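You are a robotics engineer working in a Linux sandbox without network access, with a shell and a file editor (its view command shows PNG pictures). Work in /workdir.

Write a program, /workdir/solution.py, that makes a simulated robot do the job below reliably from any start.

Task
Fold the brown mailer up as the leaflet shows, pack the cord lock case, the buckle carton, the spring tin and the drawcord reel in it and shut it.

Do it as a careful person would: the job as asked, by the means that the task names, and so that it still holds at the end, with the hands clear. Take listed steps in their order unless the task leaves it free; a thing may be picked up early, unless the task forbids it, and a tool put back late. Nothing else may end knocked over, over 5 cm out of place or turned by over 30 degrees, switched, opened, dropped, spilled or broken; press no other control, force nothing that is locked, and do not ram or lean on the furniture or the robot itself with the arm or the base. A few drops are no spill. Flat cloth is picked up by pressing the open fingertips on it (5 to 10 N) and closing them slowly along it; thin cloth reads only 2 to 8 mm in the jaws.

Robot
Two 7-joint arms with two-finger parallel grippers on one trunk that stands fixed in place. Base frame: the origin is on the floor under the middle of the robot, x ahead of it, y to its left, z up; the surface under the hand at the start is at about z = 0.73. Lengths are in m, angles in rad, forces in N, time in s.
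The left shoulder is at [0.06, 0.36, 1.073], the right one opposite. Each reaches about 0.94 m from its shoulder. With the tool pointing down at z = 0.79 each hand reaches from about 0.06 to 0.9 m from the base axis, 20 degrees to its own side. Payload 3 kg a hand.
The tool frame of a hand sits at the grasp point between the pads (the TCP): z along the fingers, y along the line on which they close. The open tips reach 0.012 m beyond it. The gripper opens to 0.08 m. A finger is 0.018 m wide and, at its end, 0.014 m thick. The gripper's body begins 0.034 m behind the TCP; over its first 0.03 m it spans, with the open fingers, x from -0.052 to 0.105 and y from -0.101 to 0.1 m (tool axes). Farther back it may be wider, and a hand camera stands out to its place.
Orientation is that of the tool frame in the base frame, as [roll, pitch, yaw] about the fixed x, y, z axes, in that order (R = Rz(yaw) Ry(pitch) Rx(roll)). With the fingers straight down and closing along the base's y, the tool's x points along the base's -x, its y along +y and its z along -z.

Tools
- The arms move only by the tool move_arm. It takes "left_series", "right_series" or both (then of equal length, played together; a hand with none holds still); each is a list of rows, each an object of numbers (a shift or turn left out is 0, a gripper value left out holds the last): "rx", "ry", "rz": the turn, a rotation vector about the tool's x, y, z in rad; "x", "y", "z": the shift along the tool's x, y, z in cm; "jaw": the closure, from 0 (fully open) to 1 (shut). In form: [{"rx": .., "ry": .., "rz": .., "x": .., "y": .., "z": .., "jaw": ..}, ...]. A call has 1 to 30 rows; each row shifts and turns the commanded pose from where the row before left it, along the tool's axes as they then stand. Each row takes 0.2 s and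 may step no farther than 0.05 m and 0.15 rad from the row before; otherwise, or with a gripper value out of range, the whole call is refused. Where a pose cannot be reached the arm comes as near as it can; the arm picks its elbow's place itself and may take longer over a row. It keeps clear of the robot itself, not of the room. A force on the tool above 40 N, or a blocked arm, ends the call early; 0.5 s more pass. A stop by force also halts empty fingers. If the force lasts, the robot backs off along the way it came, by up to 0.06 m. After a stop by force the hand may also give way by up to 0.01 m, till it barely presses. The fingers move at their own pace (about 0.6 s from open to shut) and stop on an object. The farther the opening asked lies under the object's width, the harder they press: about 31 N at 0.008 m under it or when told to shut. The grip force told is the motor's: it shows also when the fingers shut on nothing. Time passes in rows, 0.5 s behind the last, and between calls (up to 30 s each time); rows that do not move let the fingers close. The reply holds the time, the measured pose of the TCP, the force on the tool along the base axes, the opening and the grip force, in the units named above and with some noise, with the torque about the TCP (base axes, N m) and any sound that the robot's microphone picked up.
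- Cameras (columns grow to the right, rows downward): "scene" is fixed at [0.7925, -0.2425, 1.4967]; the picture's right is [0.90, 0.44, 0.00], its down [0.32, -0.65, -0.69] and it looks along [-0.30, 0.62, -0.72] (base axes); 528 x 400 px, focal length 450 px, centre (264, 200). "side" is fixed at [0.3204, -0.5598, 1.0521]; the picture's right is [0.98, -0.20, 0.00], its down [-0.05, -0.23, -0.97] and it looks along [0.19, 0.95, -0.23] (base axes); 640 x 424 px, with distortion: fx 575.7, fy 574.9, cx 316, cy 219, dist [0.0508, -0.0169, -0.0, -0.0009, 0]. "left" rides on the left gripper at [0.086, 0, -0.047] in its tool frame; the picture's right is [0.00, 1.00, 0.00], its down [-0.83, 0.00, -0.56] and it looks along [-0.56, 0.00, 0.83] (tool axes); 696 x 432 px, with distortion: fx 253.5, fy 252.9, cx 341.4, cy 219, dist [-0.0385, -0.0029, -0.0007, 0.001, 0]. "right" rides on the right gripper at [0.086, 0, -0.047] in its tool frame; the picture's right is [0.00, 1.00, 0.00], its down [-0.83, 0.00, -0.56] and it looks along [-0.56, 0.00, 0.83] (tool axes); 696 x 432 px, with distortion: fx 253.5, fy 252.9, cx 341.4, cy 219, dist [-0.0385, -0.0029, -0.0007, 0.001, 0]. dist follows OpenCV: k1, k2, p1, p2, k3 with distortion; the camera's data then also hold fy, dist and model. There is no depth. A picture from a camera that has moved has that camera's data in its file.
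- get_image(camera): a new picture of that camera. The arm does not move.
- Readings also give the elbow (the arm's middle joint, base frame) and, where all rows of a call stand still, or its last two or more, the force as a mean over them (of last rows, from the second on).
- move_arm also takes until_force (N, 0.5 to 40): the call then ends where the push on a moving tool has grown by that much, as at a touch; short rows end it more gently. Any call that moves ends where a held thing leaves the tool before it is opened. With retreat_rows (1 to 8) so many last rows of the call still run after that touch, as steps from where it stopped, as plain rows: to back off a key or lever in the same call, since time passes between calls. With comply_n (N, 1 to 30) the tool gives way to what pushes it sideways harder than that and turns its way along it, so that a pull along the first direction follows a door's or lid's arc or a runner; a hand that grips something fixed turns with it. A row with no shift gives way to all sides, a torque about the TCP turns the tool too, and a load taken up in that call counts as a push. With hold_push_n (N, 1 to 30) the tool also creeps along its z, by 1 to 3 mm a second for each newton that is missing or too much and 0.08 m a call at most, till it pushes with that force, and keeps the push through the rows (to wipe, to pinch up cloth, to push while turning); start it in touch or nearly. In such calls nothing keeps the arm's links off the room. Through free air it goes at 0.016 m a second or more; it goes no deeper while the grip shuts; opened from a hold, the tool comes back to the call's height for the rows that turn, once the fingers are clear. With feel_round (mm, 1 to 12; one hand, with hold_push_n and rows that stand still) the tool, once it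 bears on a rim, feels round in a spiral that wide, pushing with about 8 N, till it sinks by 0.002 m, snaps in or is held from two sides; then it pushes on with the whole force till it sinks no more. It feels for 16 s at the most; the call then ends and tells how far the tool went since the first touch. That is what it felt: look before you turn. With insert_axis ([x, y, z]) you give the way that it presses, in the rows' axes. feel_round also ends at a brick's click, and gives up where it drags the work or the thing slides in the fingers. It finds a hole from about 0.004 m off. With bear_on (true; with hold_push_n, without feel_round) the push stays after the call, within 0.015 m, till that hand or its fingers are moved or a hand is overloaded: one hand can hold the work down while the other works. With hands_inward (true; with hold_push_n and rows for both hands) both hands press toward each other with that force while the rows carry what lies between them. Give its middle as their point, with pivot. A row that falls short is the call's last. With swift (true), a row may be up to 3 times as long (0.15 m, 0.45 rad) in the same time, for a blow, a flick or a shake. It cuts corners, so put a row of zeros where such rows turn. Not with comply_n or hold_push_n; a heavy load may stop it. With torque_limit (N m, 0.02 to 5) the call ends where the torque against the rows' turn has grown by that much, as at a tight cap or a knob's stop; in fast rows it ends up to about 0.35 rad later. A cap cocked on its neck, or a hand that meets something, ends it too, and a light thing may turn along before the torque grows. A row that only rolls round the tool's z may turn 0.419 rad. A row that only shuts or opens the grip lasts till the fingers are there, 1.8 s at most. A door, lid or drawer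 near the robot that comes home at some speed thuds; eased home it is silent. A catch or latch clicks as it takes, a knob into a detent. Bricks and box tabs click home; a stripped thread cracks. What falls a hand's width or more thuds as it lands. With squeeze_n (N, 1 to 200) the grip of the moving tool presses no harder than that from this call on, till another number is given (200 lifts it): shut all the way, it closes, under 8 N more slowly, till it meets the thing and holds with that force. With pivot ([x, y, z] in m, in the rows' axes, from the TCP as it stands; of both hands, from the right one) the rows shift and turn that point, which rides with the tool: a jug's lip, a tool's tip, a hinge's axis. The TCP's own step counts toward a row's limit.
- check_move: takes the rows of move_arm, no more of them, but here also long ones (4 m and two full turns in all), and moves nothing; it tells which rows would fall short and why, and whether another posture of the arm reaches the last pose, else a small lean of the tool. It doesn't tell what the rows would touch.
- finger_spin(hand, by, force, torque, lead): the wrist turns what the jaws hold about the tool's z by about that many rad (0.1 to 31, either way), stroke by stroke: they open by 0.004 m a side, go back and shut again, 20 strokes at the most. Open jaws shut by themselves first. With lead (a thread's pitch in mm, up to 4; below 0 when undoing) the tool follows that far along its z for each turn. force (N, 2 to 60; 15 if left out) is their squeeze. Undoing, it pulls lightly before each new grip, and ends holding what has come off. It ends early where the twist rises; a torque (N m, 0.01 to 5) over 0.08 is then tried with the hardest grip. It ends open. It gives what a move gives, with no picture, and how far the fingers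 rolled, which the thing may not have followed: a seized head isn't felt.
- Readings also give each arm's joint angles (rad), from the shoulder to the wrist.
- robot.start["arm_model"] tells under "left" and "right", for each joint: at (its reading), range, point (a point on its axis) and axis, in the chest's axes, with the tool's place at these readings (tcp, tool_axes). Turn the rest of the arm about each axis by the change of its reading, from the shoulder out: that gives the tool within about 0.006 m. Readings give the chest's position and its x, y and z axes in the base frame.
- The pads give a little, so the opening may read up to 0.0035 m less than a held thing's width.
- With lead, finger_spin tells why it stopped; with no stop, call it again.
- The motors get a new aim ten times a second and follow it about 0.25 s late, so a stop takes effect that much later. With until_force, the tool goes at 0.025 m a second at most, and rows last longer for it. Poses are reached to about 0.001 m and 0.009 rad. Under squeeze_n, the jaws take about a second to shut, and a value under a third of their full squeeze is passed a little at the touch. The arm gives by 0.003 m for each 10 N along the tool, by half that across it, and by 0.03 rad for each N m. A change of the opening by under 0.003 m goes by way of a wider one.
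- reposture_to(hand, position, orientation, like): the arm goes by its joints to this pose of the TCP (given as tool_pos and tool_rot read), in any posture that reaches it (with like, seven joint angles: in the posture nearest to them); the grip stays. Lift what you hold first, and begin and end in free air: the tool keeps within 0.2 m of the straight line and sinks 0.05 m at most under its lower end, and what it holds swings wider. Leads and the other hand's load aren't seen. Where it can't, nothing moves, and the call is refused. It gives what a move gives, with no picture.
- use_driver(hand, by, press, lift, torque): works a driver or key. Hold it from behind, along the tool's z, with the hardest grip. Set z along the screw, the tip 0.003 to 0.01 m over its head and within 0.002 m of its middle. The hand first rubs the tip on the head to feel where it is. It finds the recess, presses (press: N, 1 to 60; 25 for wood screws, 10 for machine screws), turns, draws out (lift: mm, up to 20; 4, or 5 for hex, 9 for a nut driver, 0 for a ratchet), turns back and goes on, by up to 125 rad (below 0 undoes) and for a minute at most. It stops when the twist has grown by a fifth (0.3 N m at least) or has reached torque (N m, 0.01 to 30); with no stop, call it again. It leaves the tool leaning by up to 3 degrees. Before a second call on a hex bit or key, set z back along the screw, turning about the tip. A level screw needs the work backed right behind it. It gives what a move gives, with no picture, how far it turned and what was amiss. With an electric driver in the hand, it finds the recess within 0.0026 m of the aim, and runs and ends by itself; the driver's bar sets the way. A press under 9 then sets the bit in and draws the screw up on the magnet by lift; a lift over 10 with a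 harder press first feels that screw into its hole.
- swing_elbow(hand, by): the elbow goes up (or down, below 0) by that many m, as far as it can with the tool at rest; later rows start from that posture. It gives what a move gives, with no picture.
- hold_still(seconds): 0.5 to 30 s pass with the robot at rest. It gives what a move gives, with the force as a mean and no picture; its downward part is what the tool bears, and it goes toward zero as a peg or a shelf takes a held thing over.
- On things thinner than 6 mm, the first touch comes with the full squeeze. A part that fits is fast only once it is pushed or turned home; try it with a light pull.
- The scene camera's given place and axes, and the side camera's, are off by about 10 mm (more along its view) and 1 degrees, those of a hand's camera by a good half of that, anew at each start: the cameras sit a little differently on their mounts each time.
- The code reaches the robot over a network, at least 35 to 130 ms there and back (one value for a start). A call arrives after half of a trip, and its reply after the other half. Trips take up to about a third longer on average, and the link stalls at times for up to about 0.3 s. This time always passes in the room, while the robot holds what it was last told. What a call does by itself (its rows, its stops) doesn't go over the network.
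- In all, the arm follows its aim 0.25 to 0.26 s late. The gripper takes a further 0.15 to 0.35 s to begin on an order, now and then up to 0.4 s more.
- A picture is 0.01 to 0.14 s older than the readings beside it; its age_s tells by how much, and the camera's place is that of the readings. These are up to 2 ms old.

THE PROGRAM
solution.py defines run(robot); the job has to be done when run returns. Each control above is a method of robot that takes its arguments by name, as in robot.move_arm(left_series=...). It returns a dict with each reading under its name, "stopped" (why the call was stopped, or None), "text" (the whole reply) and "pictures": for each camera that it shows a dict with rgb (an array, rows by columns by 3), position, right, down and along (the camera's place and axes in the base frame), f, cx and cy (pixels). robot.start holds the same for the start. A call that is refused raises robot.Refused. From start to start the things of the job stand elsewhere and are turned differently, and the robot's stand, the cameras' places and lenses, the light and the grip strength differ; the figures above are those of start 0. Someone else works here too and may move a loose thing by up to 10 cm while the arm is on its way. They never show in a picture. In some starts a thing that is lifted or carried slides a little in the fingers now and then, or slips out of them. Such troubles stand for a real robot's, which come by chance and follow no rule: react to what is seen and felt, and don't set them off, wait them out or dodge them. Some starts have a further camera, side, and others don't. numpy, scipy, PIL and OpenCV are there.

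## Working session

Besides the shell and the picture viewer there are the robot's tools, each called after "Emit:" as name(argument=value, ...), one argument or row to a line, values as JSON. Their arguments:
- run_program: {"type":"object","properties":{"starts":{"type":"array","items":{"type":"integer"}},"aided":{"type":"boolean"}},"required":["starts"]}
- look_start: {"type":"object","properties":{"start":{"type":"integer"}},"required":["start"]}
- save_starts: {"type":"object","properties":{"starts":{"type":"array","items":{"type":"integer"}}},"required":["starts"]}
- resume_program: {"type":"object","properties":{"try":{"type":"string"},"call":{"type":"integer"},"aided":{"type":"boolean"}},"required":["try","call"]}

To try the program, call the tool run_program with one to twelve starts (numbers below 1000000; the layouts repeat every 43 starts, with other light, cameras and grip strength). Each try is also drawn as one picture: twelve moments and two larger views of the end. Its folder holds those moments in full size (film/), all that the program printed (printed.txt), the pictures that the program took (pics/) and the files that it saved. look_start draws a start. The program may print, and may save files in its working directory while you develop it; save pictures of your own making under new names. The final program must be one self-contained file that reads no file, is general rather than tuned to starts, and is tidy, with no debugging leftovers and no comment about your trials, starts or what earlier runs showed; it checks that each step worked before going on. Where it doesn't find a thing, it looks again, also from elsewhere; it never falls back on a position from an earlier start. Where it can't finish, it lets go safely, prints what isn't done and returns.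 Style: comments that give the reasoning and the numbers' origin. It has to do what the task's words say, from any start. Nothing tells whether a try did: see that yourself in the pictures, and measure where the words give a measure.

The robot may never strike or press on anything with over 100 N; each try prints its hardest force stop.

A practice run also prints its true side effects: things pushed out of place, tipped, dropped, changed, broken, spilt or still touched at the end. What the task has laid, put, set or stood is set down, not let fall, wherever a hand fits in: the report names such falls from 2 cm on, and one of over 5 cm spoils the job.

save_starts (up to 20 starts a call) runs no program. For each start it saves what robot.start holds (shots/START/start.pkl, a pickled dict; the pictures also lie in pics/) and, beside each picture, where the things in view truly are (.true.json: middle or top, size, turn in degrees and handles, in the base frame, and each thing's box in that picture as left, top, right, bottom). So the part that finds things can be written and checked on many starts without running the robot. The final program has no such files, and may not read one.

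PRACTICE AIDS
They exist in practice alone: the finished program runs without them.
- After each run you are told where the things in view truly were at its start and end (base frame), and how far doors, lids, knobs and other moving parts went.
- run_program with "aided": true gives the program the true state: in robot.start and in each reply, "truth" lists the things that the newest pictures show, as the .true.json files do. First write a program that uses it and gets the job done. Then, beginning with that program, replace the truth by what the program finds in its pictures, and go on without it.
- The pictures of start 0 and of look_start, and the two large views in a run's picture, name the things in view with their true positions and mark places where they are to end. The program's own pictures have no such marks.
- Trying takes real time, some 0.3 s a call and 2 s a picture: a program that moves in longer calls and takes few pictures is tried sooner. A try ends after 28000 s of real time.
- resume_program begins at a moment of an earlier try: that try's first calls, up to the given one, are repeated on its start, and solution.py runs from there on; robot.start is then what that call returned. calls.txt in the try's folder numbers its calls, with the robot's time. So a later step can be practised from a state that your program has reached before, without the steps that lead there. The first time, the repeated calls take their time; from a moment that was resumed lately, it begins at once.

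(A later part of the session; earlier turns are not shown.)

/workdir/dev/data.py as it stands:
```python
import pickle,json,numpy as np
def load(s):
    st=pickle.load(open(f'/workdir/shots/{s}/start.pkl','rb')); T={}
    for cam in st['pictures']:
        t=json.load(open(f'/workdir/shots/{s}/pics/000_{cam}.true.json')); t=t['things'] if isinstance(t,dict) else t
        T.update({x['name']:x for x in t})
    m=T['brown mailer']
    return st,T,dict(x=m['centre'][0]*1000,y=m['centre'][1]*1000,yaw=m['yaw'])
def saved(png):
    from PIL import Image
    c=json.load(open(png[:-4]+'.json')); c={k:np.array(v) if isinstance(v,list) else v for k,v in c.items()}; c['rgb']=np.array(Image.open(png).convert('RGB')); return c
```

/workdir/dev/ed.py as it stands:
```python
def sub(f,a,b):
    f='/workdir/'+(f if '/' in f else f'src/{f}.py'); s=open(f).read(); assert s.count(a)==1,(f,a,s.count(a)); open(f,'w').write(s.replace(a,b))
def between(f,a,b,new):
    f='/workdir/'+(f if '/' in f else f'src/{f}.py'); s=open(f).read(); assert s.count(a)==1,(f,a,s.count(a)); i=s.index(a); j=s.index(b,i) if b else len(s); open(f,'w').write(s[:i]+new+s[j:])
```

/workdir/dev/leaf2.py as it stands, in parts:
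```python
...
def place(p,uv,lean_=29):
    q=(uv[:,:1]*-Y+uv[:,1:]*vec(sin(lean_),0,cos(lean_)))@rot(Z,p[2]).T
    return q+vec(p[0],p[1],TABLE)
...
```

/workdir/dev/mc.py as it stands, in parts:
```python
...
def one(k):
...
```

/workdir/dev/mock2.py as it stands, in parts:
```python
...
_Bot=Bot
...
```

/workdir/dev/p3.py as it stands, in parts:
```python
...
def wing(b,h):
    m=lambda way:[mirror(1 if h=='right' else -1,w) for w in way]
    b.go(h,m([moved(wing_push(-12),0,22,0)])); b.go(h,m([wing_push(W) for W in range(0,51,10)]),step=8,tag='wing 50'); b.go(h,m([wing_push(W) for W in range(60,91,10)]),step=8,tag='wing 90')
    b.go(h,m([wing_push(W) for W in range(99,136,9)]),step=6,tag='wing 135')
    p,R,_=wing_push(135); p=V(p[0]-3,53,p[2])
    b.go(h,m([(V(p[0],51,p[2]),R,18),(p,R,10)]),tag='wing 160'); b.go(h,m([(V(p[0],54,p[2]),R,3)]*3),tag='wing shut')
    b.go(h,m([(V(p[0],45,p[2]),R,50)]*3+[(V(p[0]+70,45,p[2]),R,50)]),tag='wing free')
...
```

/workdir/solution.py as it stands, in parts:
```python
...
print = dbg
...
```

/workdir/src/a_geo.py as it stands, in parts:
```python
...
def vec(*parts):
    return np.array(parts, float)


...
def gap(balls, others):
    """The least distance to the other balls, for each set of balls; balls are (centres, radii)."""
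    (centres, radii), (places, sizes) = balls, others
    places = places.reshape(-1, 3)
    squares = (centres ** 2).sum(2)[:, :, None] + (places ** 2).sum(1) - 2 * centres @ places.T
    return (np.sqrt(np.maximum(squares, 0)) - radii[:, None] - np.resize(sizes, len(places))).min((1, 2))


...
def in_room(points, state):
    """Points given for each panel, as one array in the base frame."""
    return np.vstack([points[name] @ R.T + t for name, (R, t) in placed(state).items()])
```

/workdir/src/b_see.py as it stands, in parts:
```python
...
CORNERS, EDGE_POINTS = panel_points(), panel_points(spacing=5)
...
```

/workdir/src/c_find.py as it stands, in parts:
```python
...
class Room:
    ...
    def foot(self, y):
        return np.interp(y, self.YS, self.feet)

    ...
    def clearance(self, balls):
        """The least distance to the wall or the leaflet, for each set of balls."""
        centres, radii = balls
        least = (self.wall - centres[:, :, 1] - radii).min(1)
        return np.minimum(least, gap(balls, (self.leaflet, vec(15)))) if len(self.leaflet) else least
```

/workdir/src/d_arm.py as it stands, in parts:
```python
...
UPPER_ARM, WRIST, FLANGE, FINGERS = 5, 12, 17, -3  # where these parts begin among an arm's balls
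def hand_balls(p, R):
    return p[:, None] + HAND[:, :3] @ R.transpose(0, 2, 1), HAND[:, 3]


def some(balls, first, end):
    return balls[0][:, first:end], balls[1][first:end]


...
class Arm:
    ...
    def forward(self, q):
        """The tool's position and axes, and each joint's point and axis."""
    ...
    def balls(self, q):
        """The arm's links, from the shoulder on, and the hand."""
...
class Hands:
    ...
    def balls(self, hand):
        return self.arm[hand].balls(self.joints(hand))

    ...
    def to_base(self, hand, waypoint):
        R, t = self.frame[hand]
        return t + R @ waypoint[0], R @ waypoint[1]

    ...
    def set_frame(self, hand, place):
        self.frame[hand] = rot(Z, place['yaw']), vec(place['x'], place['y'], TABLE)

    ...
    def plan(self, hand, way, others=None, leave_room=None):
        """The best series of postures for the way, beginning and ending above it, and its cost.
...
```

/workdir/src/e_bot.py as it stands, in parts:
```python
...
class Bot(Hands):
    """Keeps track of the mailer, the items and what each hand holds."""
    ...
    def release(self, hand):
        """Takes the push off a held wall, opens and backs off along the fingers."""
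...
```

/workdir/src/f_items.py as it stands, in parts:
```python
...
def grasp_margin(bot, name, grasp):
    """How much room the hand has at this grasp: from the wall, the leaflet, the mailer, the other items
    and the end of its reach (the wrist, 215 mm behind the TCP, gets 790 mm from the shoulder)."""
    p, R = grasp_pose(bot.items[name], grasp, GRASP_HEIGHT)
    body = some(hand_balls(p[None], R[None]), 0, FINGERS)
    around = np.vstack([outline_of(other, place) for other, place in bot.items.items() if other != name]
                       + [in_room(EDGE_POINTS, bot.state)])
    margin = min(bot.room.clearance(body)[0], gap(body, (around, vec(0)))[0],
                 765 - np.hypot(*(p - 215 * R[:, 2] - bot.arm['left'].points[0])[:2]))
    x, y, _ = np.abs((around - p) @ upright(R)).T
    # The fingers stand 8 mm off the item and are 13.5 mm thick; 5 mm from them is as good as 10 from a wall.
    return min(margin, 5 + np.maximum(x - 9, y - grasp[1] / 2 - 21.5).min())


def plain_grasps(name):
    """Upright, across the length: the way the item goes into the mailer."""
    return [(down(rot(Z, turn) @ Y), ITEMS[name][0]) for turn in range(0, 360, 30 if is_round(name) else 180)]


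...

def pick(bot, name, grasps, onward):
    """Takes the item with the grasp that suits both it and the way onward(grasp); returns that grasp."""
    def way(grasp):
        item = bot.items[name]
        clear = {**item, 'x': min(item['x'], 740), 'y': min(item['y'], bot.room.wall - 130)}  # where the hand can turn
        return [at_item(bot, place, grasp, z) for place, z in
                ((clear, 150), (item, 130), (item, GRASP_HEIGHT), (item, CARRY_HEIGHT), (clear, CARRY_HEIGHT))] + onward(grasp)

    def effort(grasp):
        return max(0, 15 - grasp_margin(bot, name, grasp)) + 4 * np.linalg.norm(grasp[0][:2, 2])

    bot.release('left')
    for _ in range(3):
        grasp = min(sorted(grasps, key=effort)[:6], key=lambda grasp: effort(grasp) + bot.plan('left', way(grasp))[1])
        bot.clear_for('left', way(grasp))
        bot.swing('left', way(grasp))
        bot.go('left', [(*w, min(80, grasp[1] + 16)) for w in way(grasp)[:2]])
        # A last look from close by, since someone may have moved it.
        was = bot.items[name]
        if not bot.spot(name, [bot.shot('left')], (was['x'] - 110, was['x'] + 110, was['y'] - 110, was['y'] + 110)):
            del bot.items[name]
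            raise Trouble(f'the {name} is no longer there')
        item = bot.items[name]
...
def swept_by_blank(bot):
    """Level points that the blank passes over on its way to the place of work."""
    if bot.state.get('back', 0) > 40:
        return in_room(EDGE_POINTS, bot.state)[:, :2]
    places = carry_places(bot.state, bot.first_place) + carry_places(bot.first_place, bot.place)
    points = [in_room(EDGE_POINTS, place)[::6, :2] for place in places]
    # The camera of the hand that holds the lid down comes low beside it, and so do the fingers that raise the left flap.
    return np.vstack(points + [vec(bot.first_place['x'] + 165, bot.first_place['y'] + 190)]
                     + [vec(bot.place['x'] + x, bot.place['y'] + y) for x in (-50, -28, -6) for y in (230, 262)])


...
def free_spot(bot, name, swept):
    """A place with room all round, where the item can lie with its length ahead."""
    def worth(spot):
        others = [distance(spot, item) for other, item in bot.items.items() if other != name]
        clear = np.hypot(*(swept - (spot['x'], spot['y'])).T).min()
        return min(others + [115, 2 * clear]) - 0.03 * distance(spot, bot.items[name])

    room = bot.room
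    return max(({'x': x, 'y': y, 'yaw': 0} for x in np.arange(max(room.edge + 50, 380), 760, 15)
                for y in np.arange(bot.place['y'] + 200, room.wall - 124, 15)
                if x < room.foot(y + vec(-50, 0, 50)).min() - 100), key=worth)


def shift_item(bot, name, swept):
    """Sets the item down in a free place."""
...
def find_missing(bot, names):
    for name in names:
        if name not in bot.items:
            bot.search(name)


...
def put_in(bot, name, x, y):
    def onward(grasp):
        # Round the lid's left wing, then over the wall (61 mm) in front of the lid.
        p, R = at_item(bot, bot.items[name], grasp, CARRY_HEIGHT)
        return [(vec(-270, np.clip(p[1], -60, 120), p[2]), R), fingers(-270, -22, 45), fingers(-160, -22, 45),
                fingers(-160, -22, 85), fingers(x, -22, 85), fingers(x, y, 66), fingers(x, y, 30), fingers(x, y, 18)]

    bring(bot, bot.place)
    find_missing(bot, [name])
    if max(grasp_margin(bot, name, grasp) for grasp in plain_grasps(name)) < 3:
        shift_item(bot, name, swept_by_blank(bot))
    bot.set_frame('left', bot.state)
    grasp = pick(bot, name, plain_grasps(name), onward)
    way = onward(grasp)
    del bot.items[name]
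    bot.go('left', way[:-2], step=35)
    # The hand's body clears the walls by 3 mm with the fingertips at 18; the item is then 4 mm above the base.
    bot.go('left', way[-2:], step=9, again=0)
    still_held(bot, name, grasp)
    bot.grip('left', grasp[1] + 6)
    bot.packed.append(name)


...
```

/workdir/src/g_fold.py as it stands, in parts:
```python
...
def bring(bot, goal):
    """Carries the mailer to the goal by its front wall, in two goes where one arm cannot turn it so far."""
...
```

```bash
cd /workdir/dev && time python3 mc.py 100 600 2>&1 | tail -45
```

```text
110 L0 spri (774,493,0) wall-161 leaf(1,41) M(284,359) [] 1s  leaf(-1, 'pick+30')
172 L23 cord (880,433,107) wall-167 leaf(20,127) M(339,353) [c] 1s  mailer(-30, 'shift_item+15')
182 L11 cord (546,260,85) wall-290 leaf(-316,-58) M(56,230) [c] 1s  mailer(-8, 'shift_item+14')
217 L33 buck (837,531,118) wall-117 leaf(17,51) M(347,403) [b] 1s  leaf(-4, 'pick+30') mailer(-5, 'shift_item+15')
226 L12 cord (790,563,33) wall-87 leaf(96,119) M(300,433) [] 0s !! the left arm cannot reach ['pick', 'swing', 'swing']
234 L19 draw (847,555,0) wall-93 leaf(15,107) M(357,427) [d] 2s  leaf(-1, 'pick+31')
262 L28 cord (877,350,153) wall-202 leaf(30,54) M(387,318) [c] 1s  mailer(-23, 'shift_item+17')
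275 L12 cord (701,586,33) wall-64 leaf(6,142) M(211,456) [c] 1s  leaf(-1, 'put_in+15')
285 L23 spri (637,240,0) wall-360 leaf(-223,-66) M(96,160) [s] 1s  mailer(-15, 'shift_item+14')
357 L12 cord (720,587,33) wall-63 leaf(26,143) M(230,457) [c] 0s !! the left arm cannot reach ['shift_item', 'shift_item', 'pick', 'swing', 'swing']
379 L19 draw (839,501,0) wall-147 leaf(7,53) M(349,373) [d] 1s !! the left arm cannot reach ['shift_item', 'shift_item', 'pick', 'swing', 'swing']
406 L5 cord (669,293,145) wall-359 leaf(-27,-213) M(179,161) [] 0s  mailer(-9, 'pick+30')
428 L23 cord (785,507,107) wall-93 leaf(-75,201) M(244,427) [c] 1s !! the left arm cannot reach ['shift_item', 'shift_item', 'pick', 'swing', 'swing']
487 L27 buck (720,554,0) wall-48 leaf(64,234) M(234,472) [b] 0s !! the left arm cannot reach ['shift_item', 'shift_item', 'pick', 'swing', 'swing']
490 L23 cord (749,526,107) wall-74 leaf(-110,220) M(208,446) [c] 0s !! the left arm cannot reach ['shift_item', 'shift_item', 'pick', 'swing', 'swing']
502 L23 cord (780,512,107) wall-88 leaf(-79,206) M(239,432) [c] 1s !! the left arm cannot reach ['shift_item', 'shift_item', 'pick', 'swing', 'swing']
540 L12 cord (691,576,33) wall-74 leaf(-4,132) M(201,446) [c] 1s  leaf(-1, 'put_in+15')
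bad 17 fail 7 of 500 hard, of 2070
real	3m56.233s
user	7m23.876s
sys	0m13.341s
```

```bash
cd /workdir/dev && python3 - <<'P'
from ed import *
sub('f_items','''    bot.release('left')
    for _ in range(3):
        grasp = min(sorted(grasps, key=effort)[:6], key=lambda grasp: effort(grasp) + bot.plan('left', way(grasp))[1])
''','''    def best_grasp():
        """Planning is slow, so it ends after the six roomiest grasps if one of them will do."""
        ranked, costs = sorted(grasps, key=effort)[:30], []
        for grasp in ranked:
            if len(costs) < 6 or min(costs) > effort(grasp) + 30:
                costs.append(effort(grasp) + bot.plan('left', way(grasp))[1])
        return ranked[np.argmin(costs)]

    bot.release('left')
    for _ in range(3):
        grasp = best_grasp()
''')
sub('f_items','''        return in_room(EDGE_POINTS, bot.state)[:, :2]
''','''        # Once the lid stands, the hand's camera needs room beside its wing.
        return np.vstack([in_room(EDGE_POINTS, bot.state)[:, :2] + (0, aside) for aside in (0, 70)])
''')
sub('f_items','''    if max(grasp_margin(bot, name, grasp) for grasp in plain_grasps(name)) < 3:
        shift_item(bot, name, swept_by_blank(bot))
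    bot.set_frame('left', bot.state)
    grasp = pick(bot, name, plain_grasps(name), onward)
''','''    grasp = None
    if max(grasp_margin(bot, name, grasp) for grasp in plain_grasps(name)) >= 3:
        with suppress(OutOfReach):
            grasp = take()
    if grasp is None:
        shift_item(bot, name, swept_by_blank(bot))
        grasp = take()
''')
sub('f_items','''    bring(bot, bot.place)
    find_missing(bot, [name])
''','''    def take():
        bot.set_frame('left', bot.state)
        return pick(bot, name, plain_grasps(name), onward)

    bring(bot, bot.place)
    find_missing(bot, [name])
''')
P
python3 mc.py -k 96 172 182 217 226 262 285 357 379 406 428 487 490 502 22
```

```text
96 L0 spri (837,523,0) wall-131 leaf(64,71) M(347,389) [s] 2s !! the left arm cannot reach ['shift_item', 'shift_item', 'pick', 'swing', 'swing']
172 L23 cord (880,433,107) wall-167 leaf(20,127) M(339,353) [c] 1s  mailer(-30, 'shift_item+15')
182 L11 cord (546,260,85) wall-290 leaf(-316,-58) M(56,230) [c] 1s 
217 L33 buck (837,531,118) wall-117 leaf(17,51) M(347,403) [b] 1s  leaf(-4, 'pick+38') mailer(-5, 'shift_item+15')
226 L12 cord (790,563,33) wall-87 leaf(96,119) M(300,433) [c] 1s !! the left arm cannot reach ['take', 'pick', 'swing', 'swing'] wall(-2, 'pick+43')
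262 L28 cord (877,350,153) wall-202 leaf(30,54) M(387,318) [c] 1s  mailer(-23, 'shift_item+17')
285 L23 spri (637,240,0) wall-360 leaf(-223,-66) M(96,160) [s] 1s  mailer(-24, 'shift_item+14')
357 L12 cord (720,587,33) wall-63 leaf(26,143) M(230,457) [c] 1s !! the left arm cannot reach ['shift_item', 'shift_item', 'pick', 'swing', 'swing']
379 L19 draw (839,501,0) wall-147 leaf(7,53) M(349,373) [d] 1s 
406 L5 cord (669,293,145) wall-359 leaf(-27,-213) M(179,161) [] 0s  mailer(-9, 'pick+38')
428 L23 cord (785,507,107) wall-93 leaf(-75,201) M(244,427) [c] 1s 
487 L27 buck (720,554,0) wall-48 leaf(64,234) M(234,472) [b] 1s !! the left arm cannot reach ['shift_item', 'shift_item', 'pick', 'swing', 'swing']
490 L23 cord (749,526,107) wall-74 leaf(-110,220) M(208,446) [c] 1s 
502 L23 cord (780,512,107) wall-88 leaf(-79,206) M(239,432) [c] 1s 
22 L12 draw (647,321,0) wall-329 leaf(-48,-123) M(157,191) [] 1s  mailer(-5, 'pick+38')
bad 10 fail 4 of 15 hard, of 70
```

```bash
cd /workdir/dev && python3 - <<'P'
from ed import *
sub('f_items','''        # Once the lid stands, the hand's camera needs room beside its wing.
        return np.vstack([in_room(EDGE_POINTS, bot.state)[:, :2] + (0, aside) for aside in (0, 70)])
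''','''        # Once the lid stands, the hand's camera needs room to pass its wing.
        return np.array([(x, bot.place['y'] + 210) for x in range(300, 900, 20)])
''')
sub('f_items','''        clear = {**item, 'x': min(item['x'], 740), 'y': min(item['y'], bot.room.wall - 130)}  # where the hand can turn
''','''        # The hand comes and goes by the lane between the lid and the wall, where it can turn.
        clear = {**item, 'x': min(item['x'], 740), 'y': np.clip(item['y'], bot.room.wall - 260, bot.room.wall - 130)}
''')
P
python3 mc.py -k 96 172 182 217 226 262 285 357 406 22 275 540; sed -i 's/if bad or sys.argv\[1\]==.-k.: print(t)/if bad or sys.argv[1]=="-k": print(t)/' mc.py; cat > mc1.py <<'P'
exec(open('mc.py').read().split("if __name__")[0])
VERB=True
for k in sys.argv[1:]: print(one(int(k))[2])
P
python3 mc1.py 226 357 96
```

```text
96 L0 spri (837,523,0) wall-131 leaf(64,71) M(347,389) [s] 2s !! the left arm cannot reach ['shift_item', 'shift_item', 'pick', 'swing', 'swing']
172 L23 cord (880,433,107) wall-167 leaf(20,127) M(339,353) [c] 1s 
182 L11 cord (546,260,85) wall-290 leaf(-316,-58) M(56,230) [c] 1s 
217 L33 buck (837,531,118) wall-117 leaf(17,51) M(347,403) [b] 1s  leaf(-4, 'pick+39') mailer(-5, 'shift_item+15')
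226 L12 cord (790,563,33) wall-87 leaf(96,119) M(300,433) [c] 1s !! the left arm cannot reach ['take', 'pick', 'swing', 'swing'] wall(-2, 'pick+44')
262 L28 cord (877,350,153) wall-202 leaf(30,54) M(387,318) [c] 1s 
285 L23 spri (637,240,0) wall-360 leaf(-223,-66) M(96,160) [s] 2s 
357 L12 cord (720,587,33) wall-63 leaf(26,143) M(230,457) [c] 1s !! the left arm cannot reach ['shift_item', 'shift_item', 'pick', 'swing', 'swing']
406 L5 cord (669,293,145) wall-359 leaf(-27,-213) M(179,161) [] 0s  mailer(-9, 'pick+39')
22 L12 draw (647,321,0) wall-329 leaf(-48,-123) M(157,191) [] 1s  mailer(-5, 'pick+40')
275 L12 cord (701,586,33) wall-64 leaf(6,142) M(211,456) [c] 1s  leaf(-1, 'put_in+22')
540 L12 cord (691,576,33) wall-74 leaf(-4,132) M(201,446) [c] 1s  leaf(-1, 'put_in+22')
bad 8 fail 3 of 12 hard, of 46
      swing pick left 191 n38 slack 0.37@ 25 3 q6 0.26 jump 0.24 own 148@32 room -23@4 gap 323@ 31 11 26 [ 0.5  0.7 -1.   1.4  0.6  1.3  1.6] [ 0.6  0.5 -0.6  2.5  0.7  0.4  0.1]
      swing pick left 13 n22 slack 0.61@ 7 1 q6 0.74 jump 0.21 own 150@7 room -2@8 gap 449@ 10 3 4 [-0.3  0.5  0.1  1.5 -0.   1.2 -0.9] [-0.3  0.9  0.1  1.5 -0.1  0.8 -1.1]
      swing pick left 176 n34 slack 0.38@ 21 3 q6 0.31 jump 0.33 own 123@28 room -10@9 gap 306@ 27 11 26 [ 0.1  0.5 -0.5  1.5  0.3  1.2 -1.9] [ 0.7  0.4 -0.6  2.6  0.7  0.3 -0.9]
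226 L12 cord (790,563,33) wall-87 leaf(96,119) M(300,433) [c] 1s !! the left arm cannot reach ['take', 'pick', 'swing', 'swing'] wall(-2, 'pick+44')
      swing pick left 171 n20 slack 0.52@ 0 6 q6 0.68 jump 0.14 own 150@7 room -10@10 gap 446@ 10 3 4 [ 0.   0.5 -0.3  1.6  0.2  1.1  1.6] [-0.   0.8 -0.2  1.7  0.3  0.7  1.5]
357 L12 cord (720,587,33) wall-63 leaf(26,143) M(230,457) [c] 1s !! the left arm cannot reach ['shift_item', 'shift_item', 'pick', 'swing', 'swing']
      swing pick left 172 n22 slack 0.31@ 0 6 q6 0.87 jump 0.32 own 132@7 room -10@17 gap 447@ 7 3 4 [ 0.5  0.8 -1.   1.4  0.7  1.3  1.8] [ 0.3  1.  -0.7  1.5  1.1  0.9  1.3]
96 L0 spri (837,523,0) wall-131 leaf(64,71) M(347,389) [s] 2s !! the left arm cannot reach ['shift_item', 'shift_item', 'pick', 'swing', 'swing']
```

```bash
cd /workdir/dev && cat > mc1.py <<'P'
exec(open('mc.py').read().split("if __name__")[0])
_sw=Bot.swing
def swing(s,hand,way,leave_room=None):
    q,c=_Bot.plan(s,hand,way); b=s.arm[hand].balls(q); C=np.array([s.room.clearance(some(b,i,i+1)) for i in range(5,len(b[1])-3)]); i,j=np.unravel_index(C.argmin(),C.shape)
    print(round(c),'ball',i+5,'at',b[0][j,i+5],'tcp',s.arm[hand].forward(q)[0][j],round(C.min()),'wall',s.room.wall,[s.to_base(hand,w)[0].round() for w in way[:3]],s.to_base(hand,way[0])[1][:,[0,2]].T.ravel())
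    _sw(s,hand,way,leave_room)
Bot.swing=swing
for k in sys.argv[1:]: print(one(int(k))[2])
P
python3 mc1.py 226 357 96
```

```text
191 ball 27 at [816.2 462.7 929. ] tcp [765.1 541.6 870. ] -23 wall 650.0 [array([740., 520., 880.]), array([790., 563., 860.]), array([790., 563., 753.])] [ 0.5 -0.8  0.   0.   0.  -1. ]
13 ball 26 at [842.7 621.2 865.2] tcp [790.4 563.3 787.2] -2 wall 650.0 [array([740., 520., 880.]), array([790., 563., 860.]), array([790., 563., 753.])] [-0.7  0.7  0.   0.   0.  -1. ]
176 ball 26 at [774.6 480.  865.2] tcp [696.6 480.  787.2] -10 wall 650.0 [array([740., 520., 880.]), array([755., 525., 860.]), array([755., 525., 753.])] [ 0.  1.  0.  0.  0. -1.]
226 L12 cord (790,563,33) wall-87 leaf(96,119) M(300,433) [c] 1s !! the left arm cannot reach ['take', 'pick', 'swing', 'swing', 'swing'] wall(-2, 'pick+44')
171 ball 27 at [749.  430.6 846.2] tcp [720.1 520.  787.2] -10 wall 650.0 [array([720., 520., 880.]), array([720., 587., 860.]), array([720., 587., 753.])] [ 0.3 -1.   0.   0.   0.  -1. ]
357 L12 cord (720,587,33) wall-63 leaf(26,143) M(230,457) [c] 1s !! the left arm cannot reach ['shift_item', 'shift_item', 'pick', 'swing', 'swing', 'swing']
172 ball 35 at [ 755.   613.9 1063.6] tcp [755.  549.2 822.2] -10 wall 654.0 [array([737., 526., 880.]), array([834., 526., 860.]), array([834., 526., 753.])] [ 0.7 -0.7  0.3  0.2 -0.2 -1. ]
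96 L0 spri (837,523,0) wall-131 leaf(64,71) M(347,389) [s] 2s !! the left arm cannot reach ['shift_item', 'shift_item', 'pick', 'swing', 'swing', 'swing']
```

```bash
cd /workdir/dev && python3 - <<'P'
from ed import *
sub('f_items','''        # The hand comes and goes by the lane between the lid and the wall, where it can turn.
        clear = {**item, 'x': min(item['x'], 740), 'y': np.clip(item['y'], bot.room.wall - 260, bot.room.wall - 130)}
''','''        # The hand comes and goes by the lane between the lid and the wall.
        y = np.clip(item['y'], bot.room.wall - 260, bot.room.wall - 130)
        clear = {**item, 'x': min(item['x'], lane_end(bot.room, y)), 'y': y}
''')
sub('f_items','''def pick(bot''','''def lane_end(room, y):
    """How far ahead the hand can turn round: it sweeps 120 mm, at a height where the leaflet has leant back by 45."""
    return min(740, room.foot(y - vec(0, 130)).min() - 85)


def pick(bot''')
sub('f_items','''    return max(({'x': x, 'y': y, 'yaw': 0} for x in np.arange(max(room.edge + 50, 380), 760, 15)
                for y in np.arange(bot.place['y'] + 200, room.wall - 124, 15)
                if x < room.foot(y + vec(-50, 0, 50)).min() - 100), key=worth)
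''','''    return max(({'x': x, 'y': y, 'yaw': 0} for y in np.arange(bot.place['y'] + 200, room.wall - 124, 15)
                for x in np.arange(max(room.edge + 50, 380), lane_end(room, y), 15)), key=worth)
''')
P
python3 mc.py -k 96 172 182 217 226 262 285 357 406 22 275 540 110 234; time python3 mc.py 600 900
```

```text
96 L0 spri (837,523,0) wall-131 leaf(64,71) M(347,389) [s] 2s !! the left arm cannot reach ['shift_item', 'shift_item', 'pick', 'swing', 'swing']
172 L23 cord (880,433,107) wall-167 leaf(20,127) M(339,353) [c] 1s 
182 L11 cord (546,260,85) wall-290 leaf(-316,-58) M(56,230) [c] 1s 
217 L33 buck (837,531,118) wall-117 leaf(17,51) M(347,403) [b] 1s  leaf(-4, 'pick+40') mailer(-2, 'shift_item+15')
226 L12 cord (790,563,33) wall-87 leaf(96,119) M(300,433) [c] 2s 
262 L28 cord (877,350,153) wall-202 leaf(30,54) M(387,318) [c] 1s 
285 L23 spri (637,240,0) wall-360 leaf(-223,-66) M(96,160) [s] 2s 
357 L12 cord (720,587,33) wall-63 leaf(26,143) M(230,457) [c] 1s 
406 L5 cord (669,293,145) wall-359 leaf(-27,-213) M(179,161) [] 0s  mailer(-9, 'pick+40')
22 L12 draw (647,321,0) wall-329 leaf(-48,-123) M(157,191) [] 1s  mailer(-5, 'pick+40')
275 L12 cord (701,586,33) wall-64 leaf(6,142) M(211,456) [c] 1s 
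540 L12 cord (691,576,33) wall-74 leaf(-4,132) M(201,446) [c] 1s 
110 L0 spri (774,493,0) wall-161 leaf(1,41) M(284,359) [] 1s  leaf(-1, 'pick+40')
234 L19 draw (847,555,0) wall-93 leaf(15,107) M(357,427) [d] 2s  leaf(-1, 'pick+41')
bad 6 fail 1 of 14 hard, of 67
752 L12 draw (604,292,0) wall-358 leaf(-90,-152) M(114,162) [] 1s  mailer(-28, 'pick+40')
775 L35 buck (617,195,0) wall-357 leaf(-198,-167) M(127,163) [] 0s  mailer(-34, 'pick+41')
781 L42 cord (635,195,52) wall-353 leaf(-117,-119) M(145,167) [] 0s  mailer(-19, 'pick+41')
857 L42 cord (638,211,52) wall-337 leaf(-114,-103) M(148,183) [] 0s  mailer(-7, 'pick+41')
bad 4 fail 0 of 300 hard, of 1093
real	2m18.766s
user	4m17.181s
sys	0m6.378s
```

```bash
cd /workdir/dev && python3 - <<'P'
from ed import *
sub('f_items','''    """How much room the hand has at this grasp: from the wall, the leaflet, the mailer, the other items
    and the end of its reach (the wrist, 215 mm behind the TCP, gets 790 mm from the shoulder)."""''','''    """How much room the hand has on its way down to this grasp: from the wall, the leaflet, the mailer, the other
    items and the end of its reach (the wrist, 215 mm behind the TCP, gets 790 mm from the shoulder)."""''')
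sub('f_items',"some(hand_balls(p[None], R[None]), 0, FINGERS)","some(hand_balls(p + np.outer((0, 35, 70, 105), Z), R[None]), 0, FINGERS)")
sub('f_items',"min(bot.room.clearance(body)[0], gap(body, (around, vec(0)))[0],","min(bot.room.clearance(body).min(), gap(body, (around, vec(0))).min(),")
P
python3 mc.py -k 752 775 781 857 406 22 110 234 217; cat inbox.py
```

```text
752 L12 draw (604,292,0) wall-358 leaf(-90,-152) M(114,162) [] 1s  mailer(-28, 'pick+40')
775 L35 buck (617,195,0) wall-357 leaf(-198,-167) M(127,163) [] 0s  mailer(-7, 'pick+40')
781 L42 cord (635,195,52) wall-353 leaf(-117,-119) M(145,167) [] 0s  mailer(-19, 'pick+41')
857 L42 cord (638,211,52) wall-337 leaf(-114,-103) M(148,183) [] 0s  mailer(-7, 'pick+41')
406 L5 cord (669,293,145) wall-359 leaf(-27,-213) M(179,161) [] 0s  mailer(-9, 'pick+40')
22 L12 draw (647,321,0) wall-329 leaf(-48,-123) M(157,191) [] 1s  mailer(-5, 'pick+40')
110 L0 spri (774,493,0) wall-161 leaf(1,41) M(284,359) [] 1s  leaf(-1, 'pick+40')
234 L19 draw (847,555,0) wall-93 leaf(15,107) M(357,427) [d] 2s  leaf(-1, 'pick+41')
217 L33 draw (545,335,0) wall-313 leaf(-275,-145) M(55,207) [] 1s 
bad 8 fail 0 of 9 hard, of 40
import glob,pickle,sys,os,re
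os.environ['OMP_NUM_THREADS']=os.environ['OPENBLAS_NUM_THREADS']='1'
from data import saved
exec(''.join(open(f).read() for f in sorted(glob.glob('/workdir/src/[a-f]_*.py'))))
cv2.setNumThreads(1)
for run in sys.argv[1:]:
    L=pickle.load(open(f'{run}/log.pkl','rb')); s=L['model']; b=Bot.__new__(Bot); b.arm={h:Arm(s['arm_model'][h],s['chest position'],s['chest axes']) for h in OTHER}; b.mount=L['mount']
    P=sorted(f for f in glob.glob(f'{run}/pics/*.png') if '/000_' not in f and f.endswith(('left.png','right.png')))[-len(L['taken']):]
    for t,f in zip(L['taken'],P): t['file']=f
    o=os.path.basename(run)[-2:]; names=list(PACKING)
    for i,step in enumerate((9,10,11,12)):
        if step+1 not in L['marks']: continue
        m=L['marks'][step+1]; t=[t for t in L['taken'] if t['n']<=m['n']][-1]; b.reply=t['reply']; shot=b.shot(t['hand'],saved(t['file'])); st=m['state']
        r=fallen_in(shot,st,PACKING[names[i]][1]); tr=t['things'][names[i]]; d=rot(Z,-st['yaw'])@(np.array(tr['centre'])*1000-vec(st['x'],st['y'],0))
        o+=f" | ({d[0]:.0f},{d[1]:.0f},{wrap(4*(tr['yaw']-st['yaw']))/4:.0f}) "+(f"e({r[0]-d[0]:.0f},{r[1]-d[1]:.0f}) {r[2]:.0f}" if r else 'MISS')
        if i<3 and fallen_in(shot,st,PACKING[names[i+1]][1]): o+=' FALSE'
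    print(o)
```

```bash
cd /workdir/dev && sed -e "s/if p\[1\]>bot.state\['y'\]+150: note('mailer',\(.*\))$/if p[1]>bot.state['y']+150 and \1<-4: E=in_room(EDGE_POINTS,bot.state); D=np.linalg.norm(c[:,None]-E,axis=2)-rad[:,None]; i,j=np.unravel_index(D.argmin(),D.shape); o_=vec(bot.state['x'],bot.state['y'],TABLE); print(i+5,c[i]-o_,E[j]-o_,p-o_,R[:,0],round(D.min()),round(bot.state['back']),round(bot.state['lid']))/" mc.py > mc2.py; python3 mc2.py -k 752; python3 mc2.py -k 781
```

```text
12 [ 46.1  84.1 252.7] [ 63.9  67.  214.4] [114.2 162.3  45.7] [-1. -0.  0.] -9 85 3
12 [ 46.8  83.5 245.2] [ 63.9  67.  214.4] [114.2 162.3  38.2] [-1. -0.  0.] -16 85 3
12 [ 47.5  82.9 237.7] [ 63.9  67.  214.4] [114.2 162.3  30.7] [-1. -0.  0.] -22 85 3
12 [ 48.2  82.4 230.2] [ 63.9  67.  214.4] [114.2 162.3  23.2] [-1. -0.  0.] -28 85 3
12 [ 48.2  82.4 230.2] [ 63.9  67.  214.4] [114.2 162.3  23.2] [-1. -0.  0.] -28 85 3
12 [ 46.7  83.7 247.2] [ 63.9  67.  214.4] [114.3 162.3  40.2] [-1.  0. -0.] -14 85 3
752 L12 draw (604,292,0) wall-358 leaf(-90,-152) M(114,162) [] 1s 
bad 0 fail 0 of 1 hard, of 1
12 [ 64.  101.9 245.2] [ 65.7  71.  210.6] [144.9 166.8  38.2] [-0.8  0.6  0. ] -9 86 1
12 [ 64.4 101.4 237.7] [ 65.7  71.  210.6] [144.9 166.8  30.7] [-0.8  0.6  0. ] -14 86 1
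12 [ 64.7 101.  230.2] [ 65.7  71.  210.6] [144.9 166.8  23.2] [-0.8  0.6  0. ] -19 86 1
12 [ 64.7 101.  230.2] [ 65.7  71.  210.6] [144.9 166.8  23.2] [-0.8  0.6  0. ] -19 86 1
12 [ 63.9 102.  247.2] [ 65.7  71.  210.6] [145.  166.8  40.2] [-0.8  0.6 -0. ] -7 86 1
781 L42 cord (635,195,52) wall-353 leaf(-117,-119) M(145,167) [] 0s 
bad 0 fail 0 of 1 hard, of 5
```

```bash
cd /workdir/dev && sed -i "s/b.mount=L\['mount'\]$/b.mount=L['mount']; b.casts={h:[] for h in OTHER}/; s/        m=L\['marks'\]\[step+1\]; t=/        m=L['marks'][step+1]; b.casts=m.get('casts',b.casts); t=/; s/r=fallen_in(shot,st,PACKING\[names\[i\]\]\[1\]); tr=t\['things'\]\[names\[i\]\]/r=fallen_in(shot,st,PACKING[names[i]][1]); tr=t['things'].get(names[i],dict(centre=[0,0,0],yaw=0))/" inbox.py; R=$(for d in ../runs/0[6-9]*/; do [ -f $d/log.pkl ] && [ $(ls $d/pics 2>/dev/null | wc -l) -gt 60 ] && echo ${d%/}; done); echo $R | wc -w; python3 inbox.py $R > /tmp/inbox.txt 2>&1; wc -l /tmp/inbox.txt; grep -c "|" /tmp/inbox.txt; grep "FALSE\|MISS\|Error" /tmp/inbox.txt; tail -8 /tmp/inbox.txt; cat x_inj2.py
```

```text
50
50 /tmp/inbox.txt
48
21 | (43,27,-25) e(0,-5) 0 | (-22,29,-0) e(2,-8) 0 | (40,-22,-0) e(-0,-2) 0 | (-33,-26,-39) e(0,2) 0
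22 | (43,26,-20) e(1,-4) 0 | (-21,28,0) e(1,-8) 0 | (39,-23,0) e(1,-1) 0 | (-31,-25,28) e(-0,1) 0
23 | (45,26,31) e(-0,-4) 0 | (-22,29,0) e(1,-8) 0 | (39,-22,-1) e(0,-2) 0 | (-33,-25,2) e(1,1) 0
24 | (44,27,-10) e(-1,-5) 0 | (-23,28,-0) e(3,-7) 0 | (39,-21,0) e(-1,-3) 0 | (-32,-24,35) e(-0,-0) 0
25 | (44,26,-38) e(-1,-5) 0 | (-23,29,0) e(-0,-8) 0 | (39,-23,0) e(0,-1) 0 | (-33,-26,-27) e(-0,2) 0
26 | (42,26,38) e(-1,-5) 0 | (-21,28,1) e(2,-7) 0 | (41,-24,-0) e(-2,-0) 0 | (-32,-25,8) e(-2,1) 0
27 | (41,27,-35) e(1,-5) 0 | (-23,27,0) e(4,-7) 0 | (39,-19,1) e(0,-4) 0 | (-33,-26,-29) e(0,2) 0
38 | (44,26,15) e(1,-5) 0 | (-22,27,0) e(1,-6) 0 | (39,-24,0) e(1,-0) 0 | (-33,-26,-8) e(-0,2) 0

POS={0: (448, 131, -64), 1: (407, 123, -76), 2: (510, 26, -126), 3: (573, 222, 127), 4: (500, 119, -157), 5: (419, 108, -68), 6: (447, 231, -178), 7: (448, 136, -129), 8: (416, 180, -114), 9: (499, 141, -46), 10: (393, 119, -79), 11: (592, 103, 160), 12: (372, 156, -92), 13: (483, 67, -59), 14: (445, 42, -105), 15: (559, 171, 37), 16: (457, 111, 151), 17: (532, 79, -78), 18: (334, 74, -91), 19: (561, 145, -144), 20: (464, 171, -118), 21: (497, 201, -149), 22: (480, 83, -106), 23: (490, 133, -97), 24: (426, 24, -117), 25: (576, 192, -145), 26: (431, 149, -72), 27: (461, 128, -147), 28: (497, 129, -98), 29: (566, 79, -153), 30: (456, 84, -53), 31: (478, 167, -109), 32: (492, 31, -87), 33: (571, 129, -99), 34: (552, 150, -81), 35: (527, 53, -159), 36: (588, 97, -178), 37: (550, 130, -69), 38: (539, 151, 162), 39: (427, 137, -32), 40: (438, 76, 142), 41: (464, 125, 144), 42: (490, 55, -160)}
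PLAN={n:[{'right':1},{'left':1},{'right':1},{}][n%4] for n in range(43)}
INJ={}
_survey=survey
def survey2(bot):
    _survey(bot); s=bot.state
    n=min(POS,key=lambda n:np.hypot(POS[n][0]-s['x'],POS[n][1]-s['y'])+abs(wrap(POS[n][2]-s['yaw']))); INJ.update(PLAN.get(n,{})); dbg('[0] layout',n,INJ)
STEPS[0]=(STEPS[0][0],survey2)
_seat=seat_wall
def seat_wall(bot,hand):
    y=ROLLED_AT[hand]
    if INJ.pop(hand,None):
        bot.go(hand,on_side(SIDE[hand],[straddle(*p,y) for p in ((52,33,45),(57,28,40),(62,24,35),(67,22,30))]),step=4)
        bot.go(hand,on_side(SIDE[hand],[straddle(50,24,60,y)]*3+[straddle(50,80,60,y)]),step=10)
        raise Trouble('INJECTED curl')
    _seat(bot,hand)
_put=put_in
def put_in(bot,name,x,y):
    if name not in INJ: return _put(bot,name,x,y)
    go=bot.go
    def cut(hand,way,**kw):
        if sys._getframe(1).f_code.co_name=='put_in' and len(way)==6:
            xd=INJ.pop(name); go(hand,way[:4]+[fingers(xd,-22,85)],step=35); go(hand,[fingers(xd,-22,85,80)]*3); raise Trouble('INJECTED drop')
        return go(hand,way,**kw)
    bot.go=cut
    try: _put(bot,name,x,y)
    finally: del bot.go
_fallen=fallen_in
def fallen_in(*a):
    r=_fallen(*a); dbg('[0] fallen_in',r and np.round(r)); return r

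_tuck=tuck_in; _on_tuck=on_tuck
def tuck_in(bot):
    global on_tuck
    kind=INJ.pop('lid',None)
    if not kind: return _tuck(bot)
    dbg('[0] INJECTED lid',kind)
    on_tuck=lambda x,slope,tuck,face:_on_tuck(x,slope,min(tuck,kind),face)
    try: _tuck(bot)
    finally: on_tuck=_on_tuck
```

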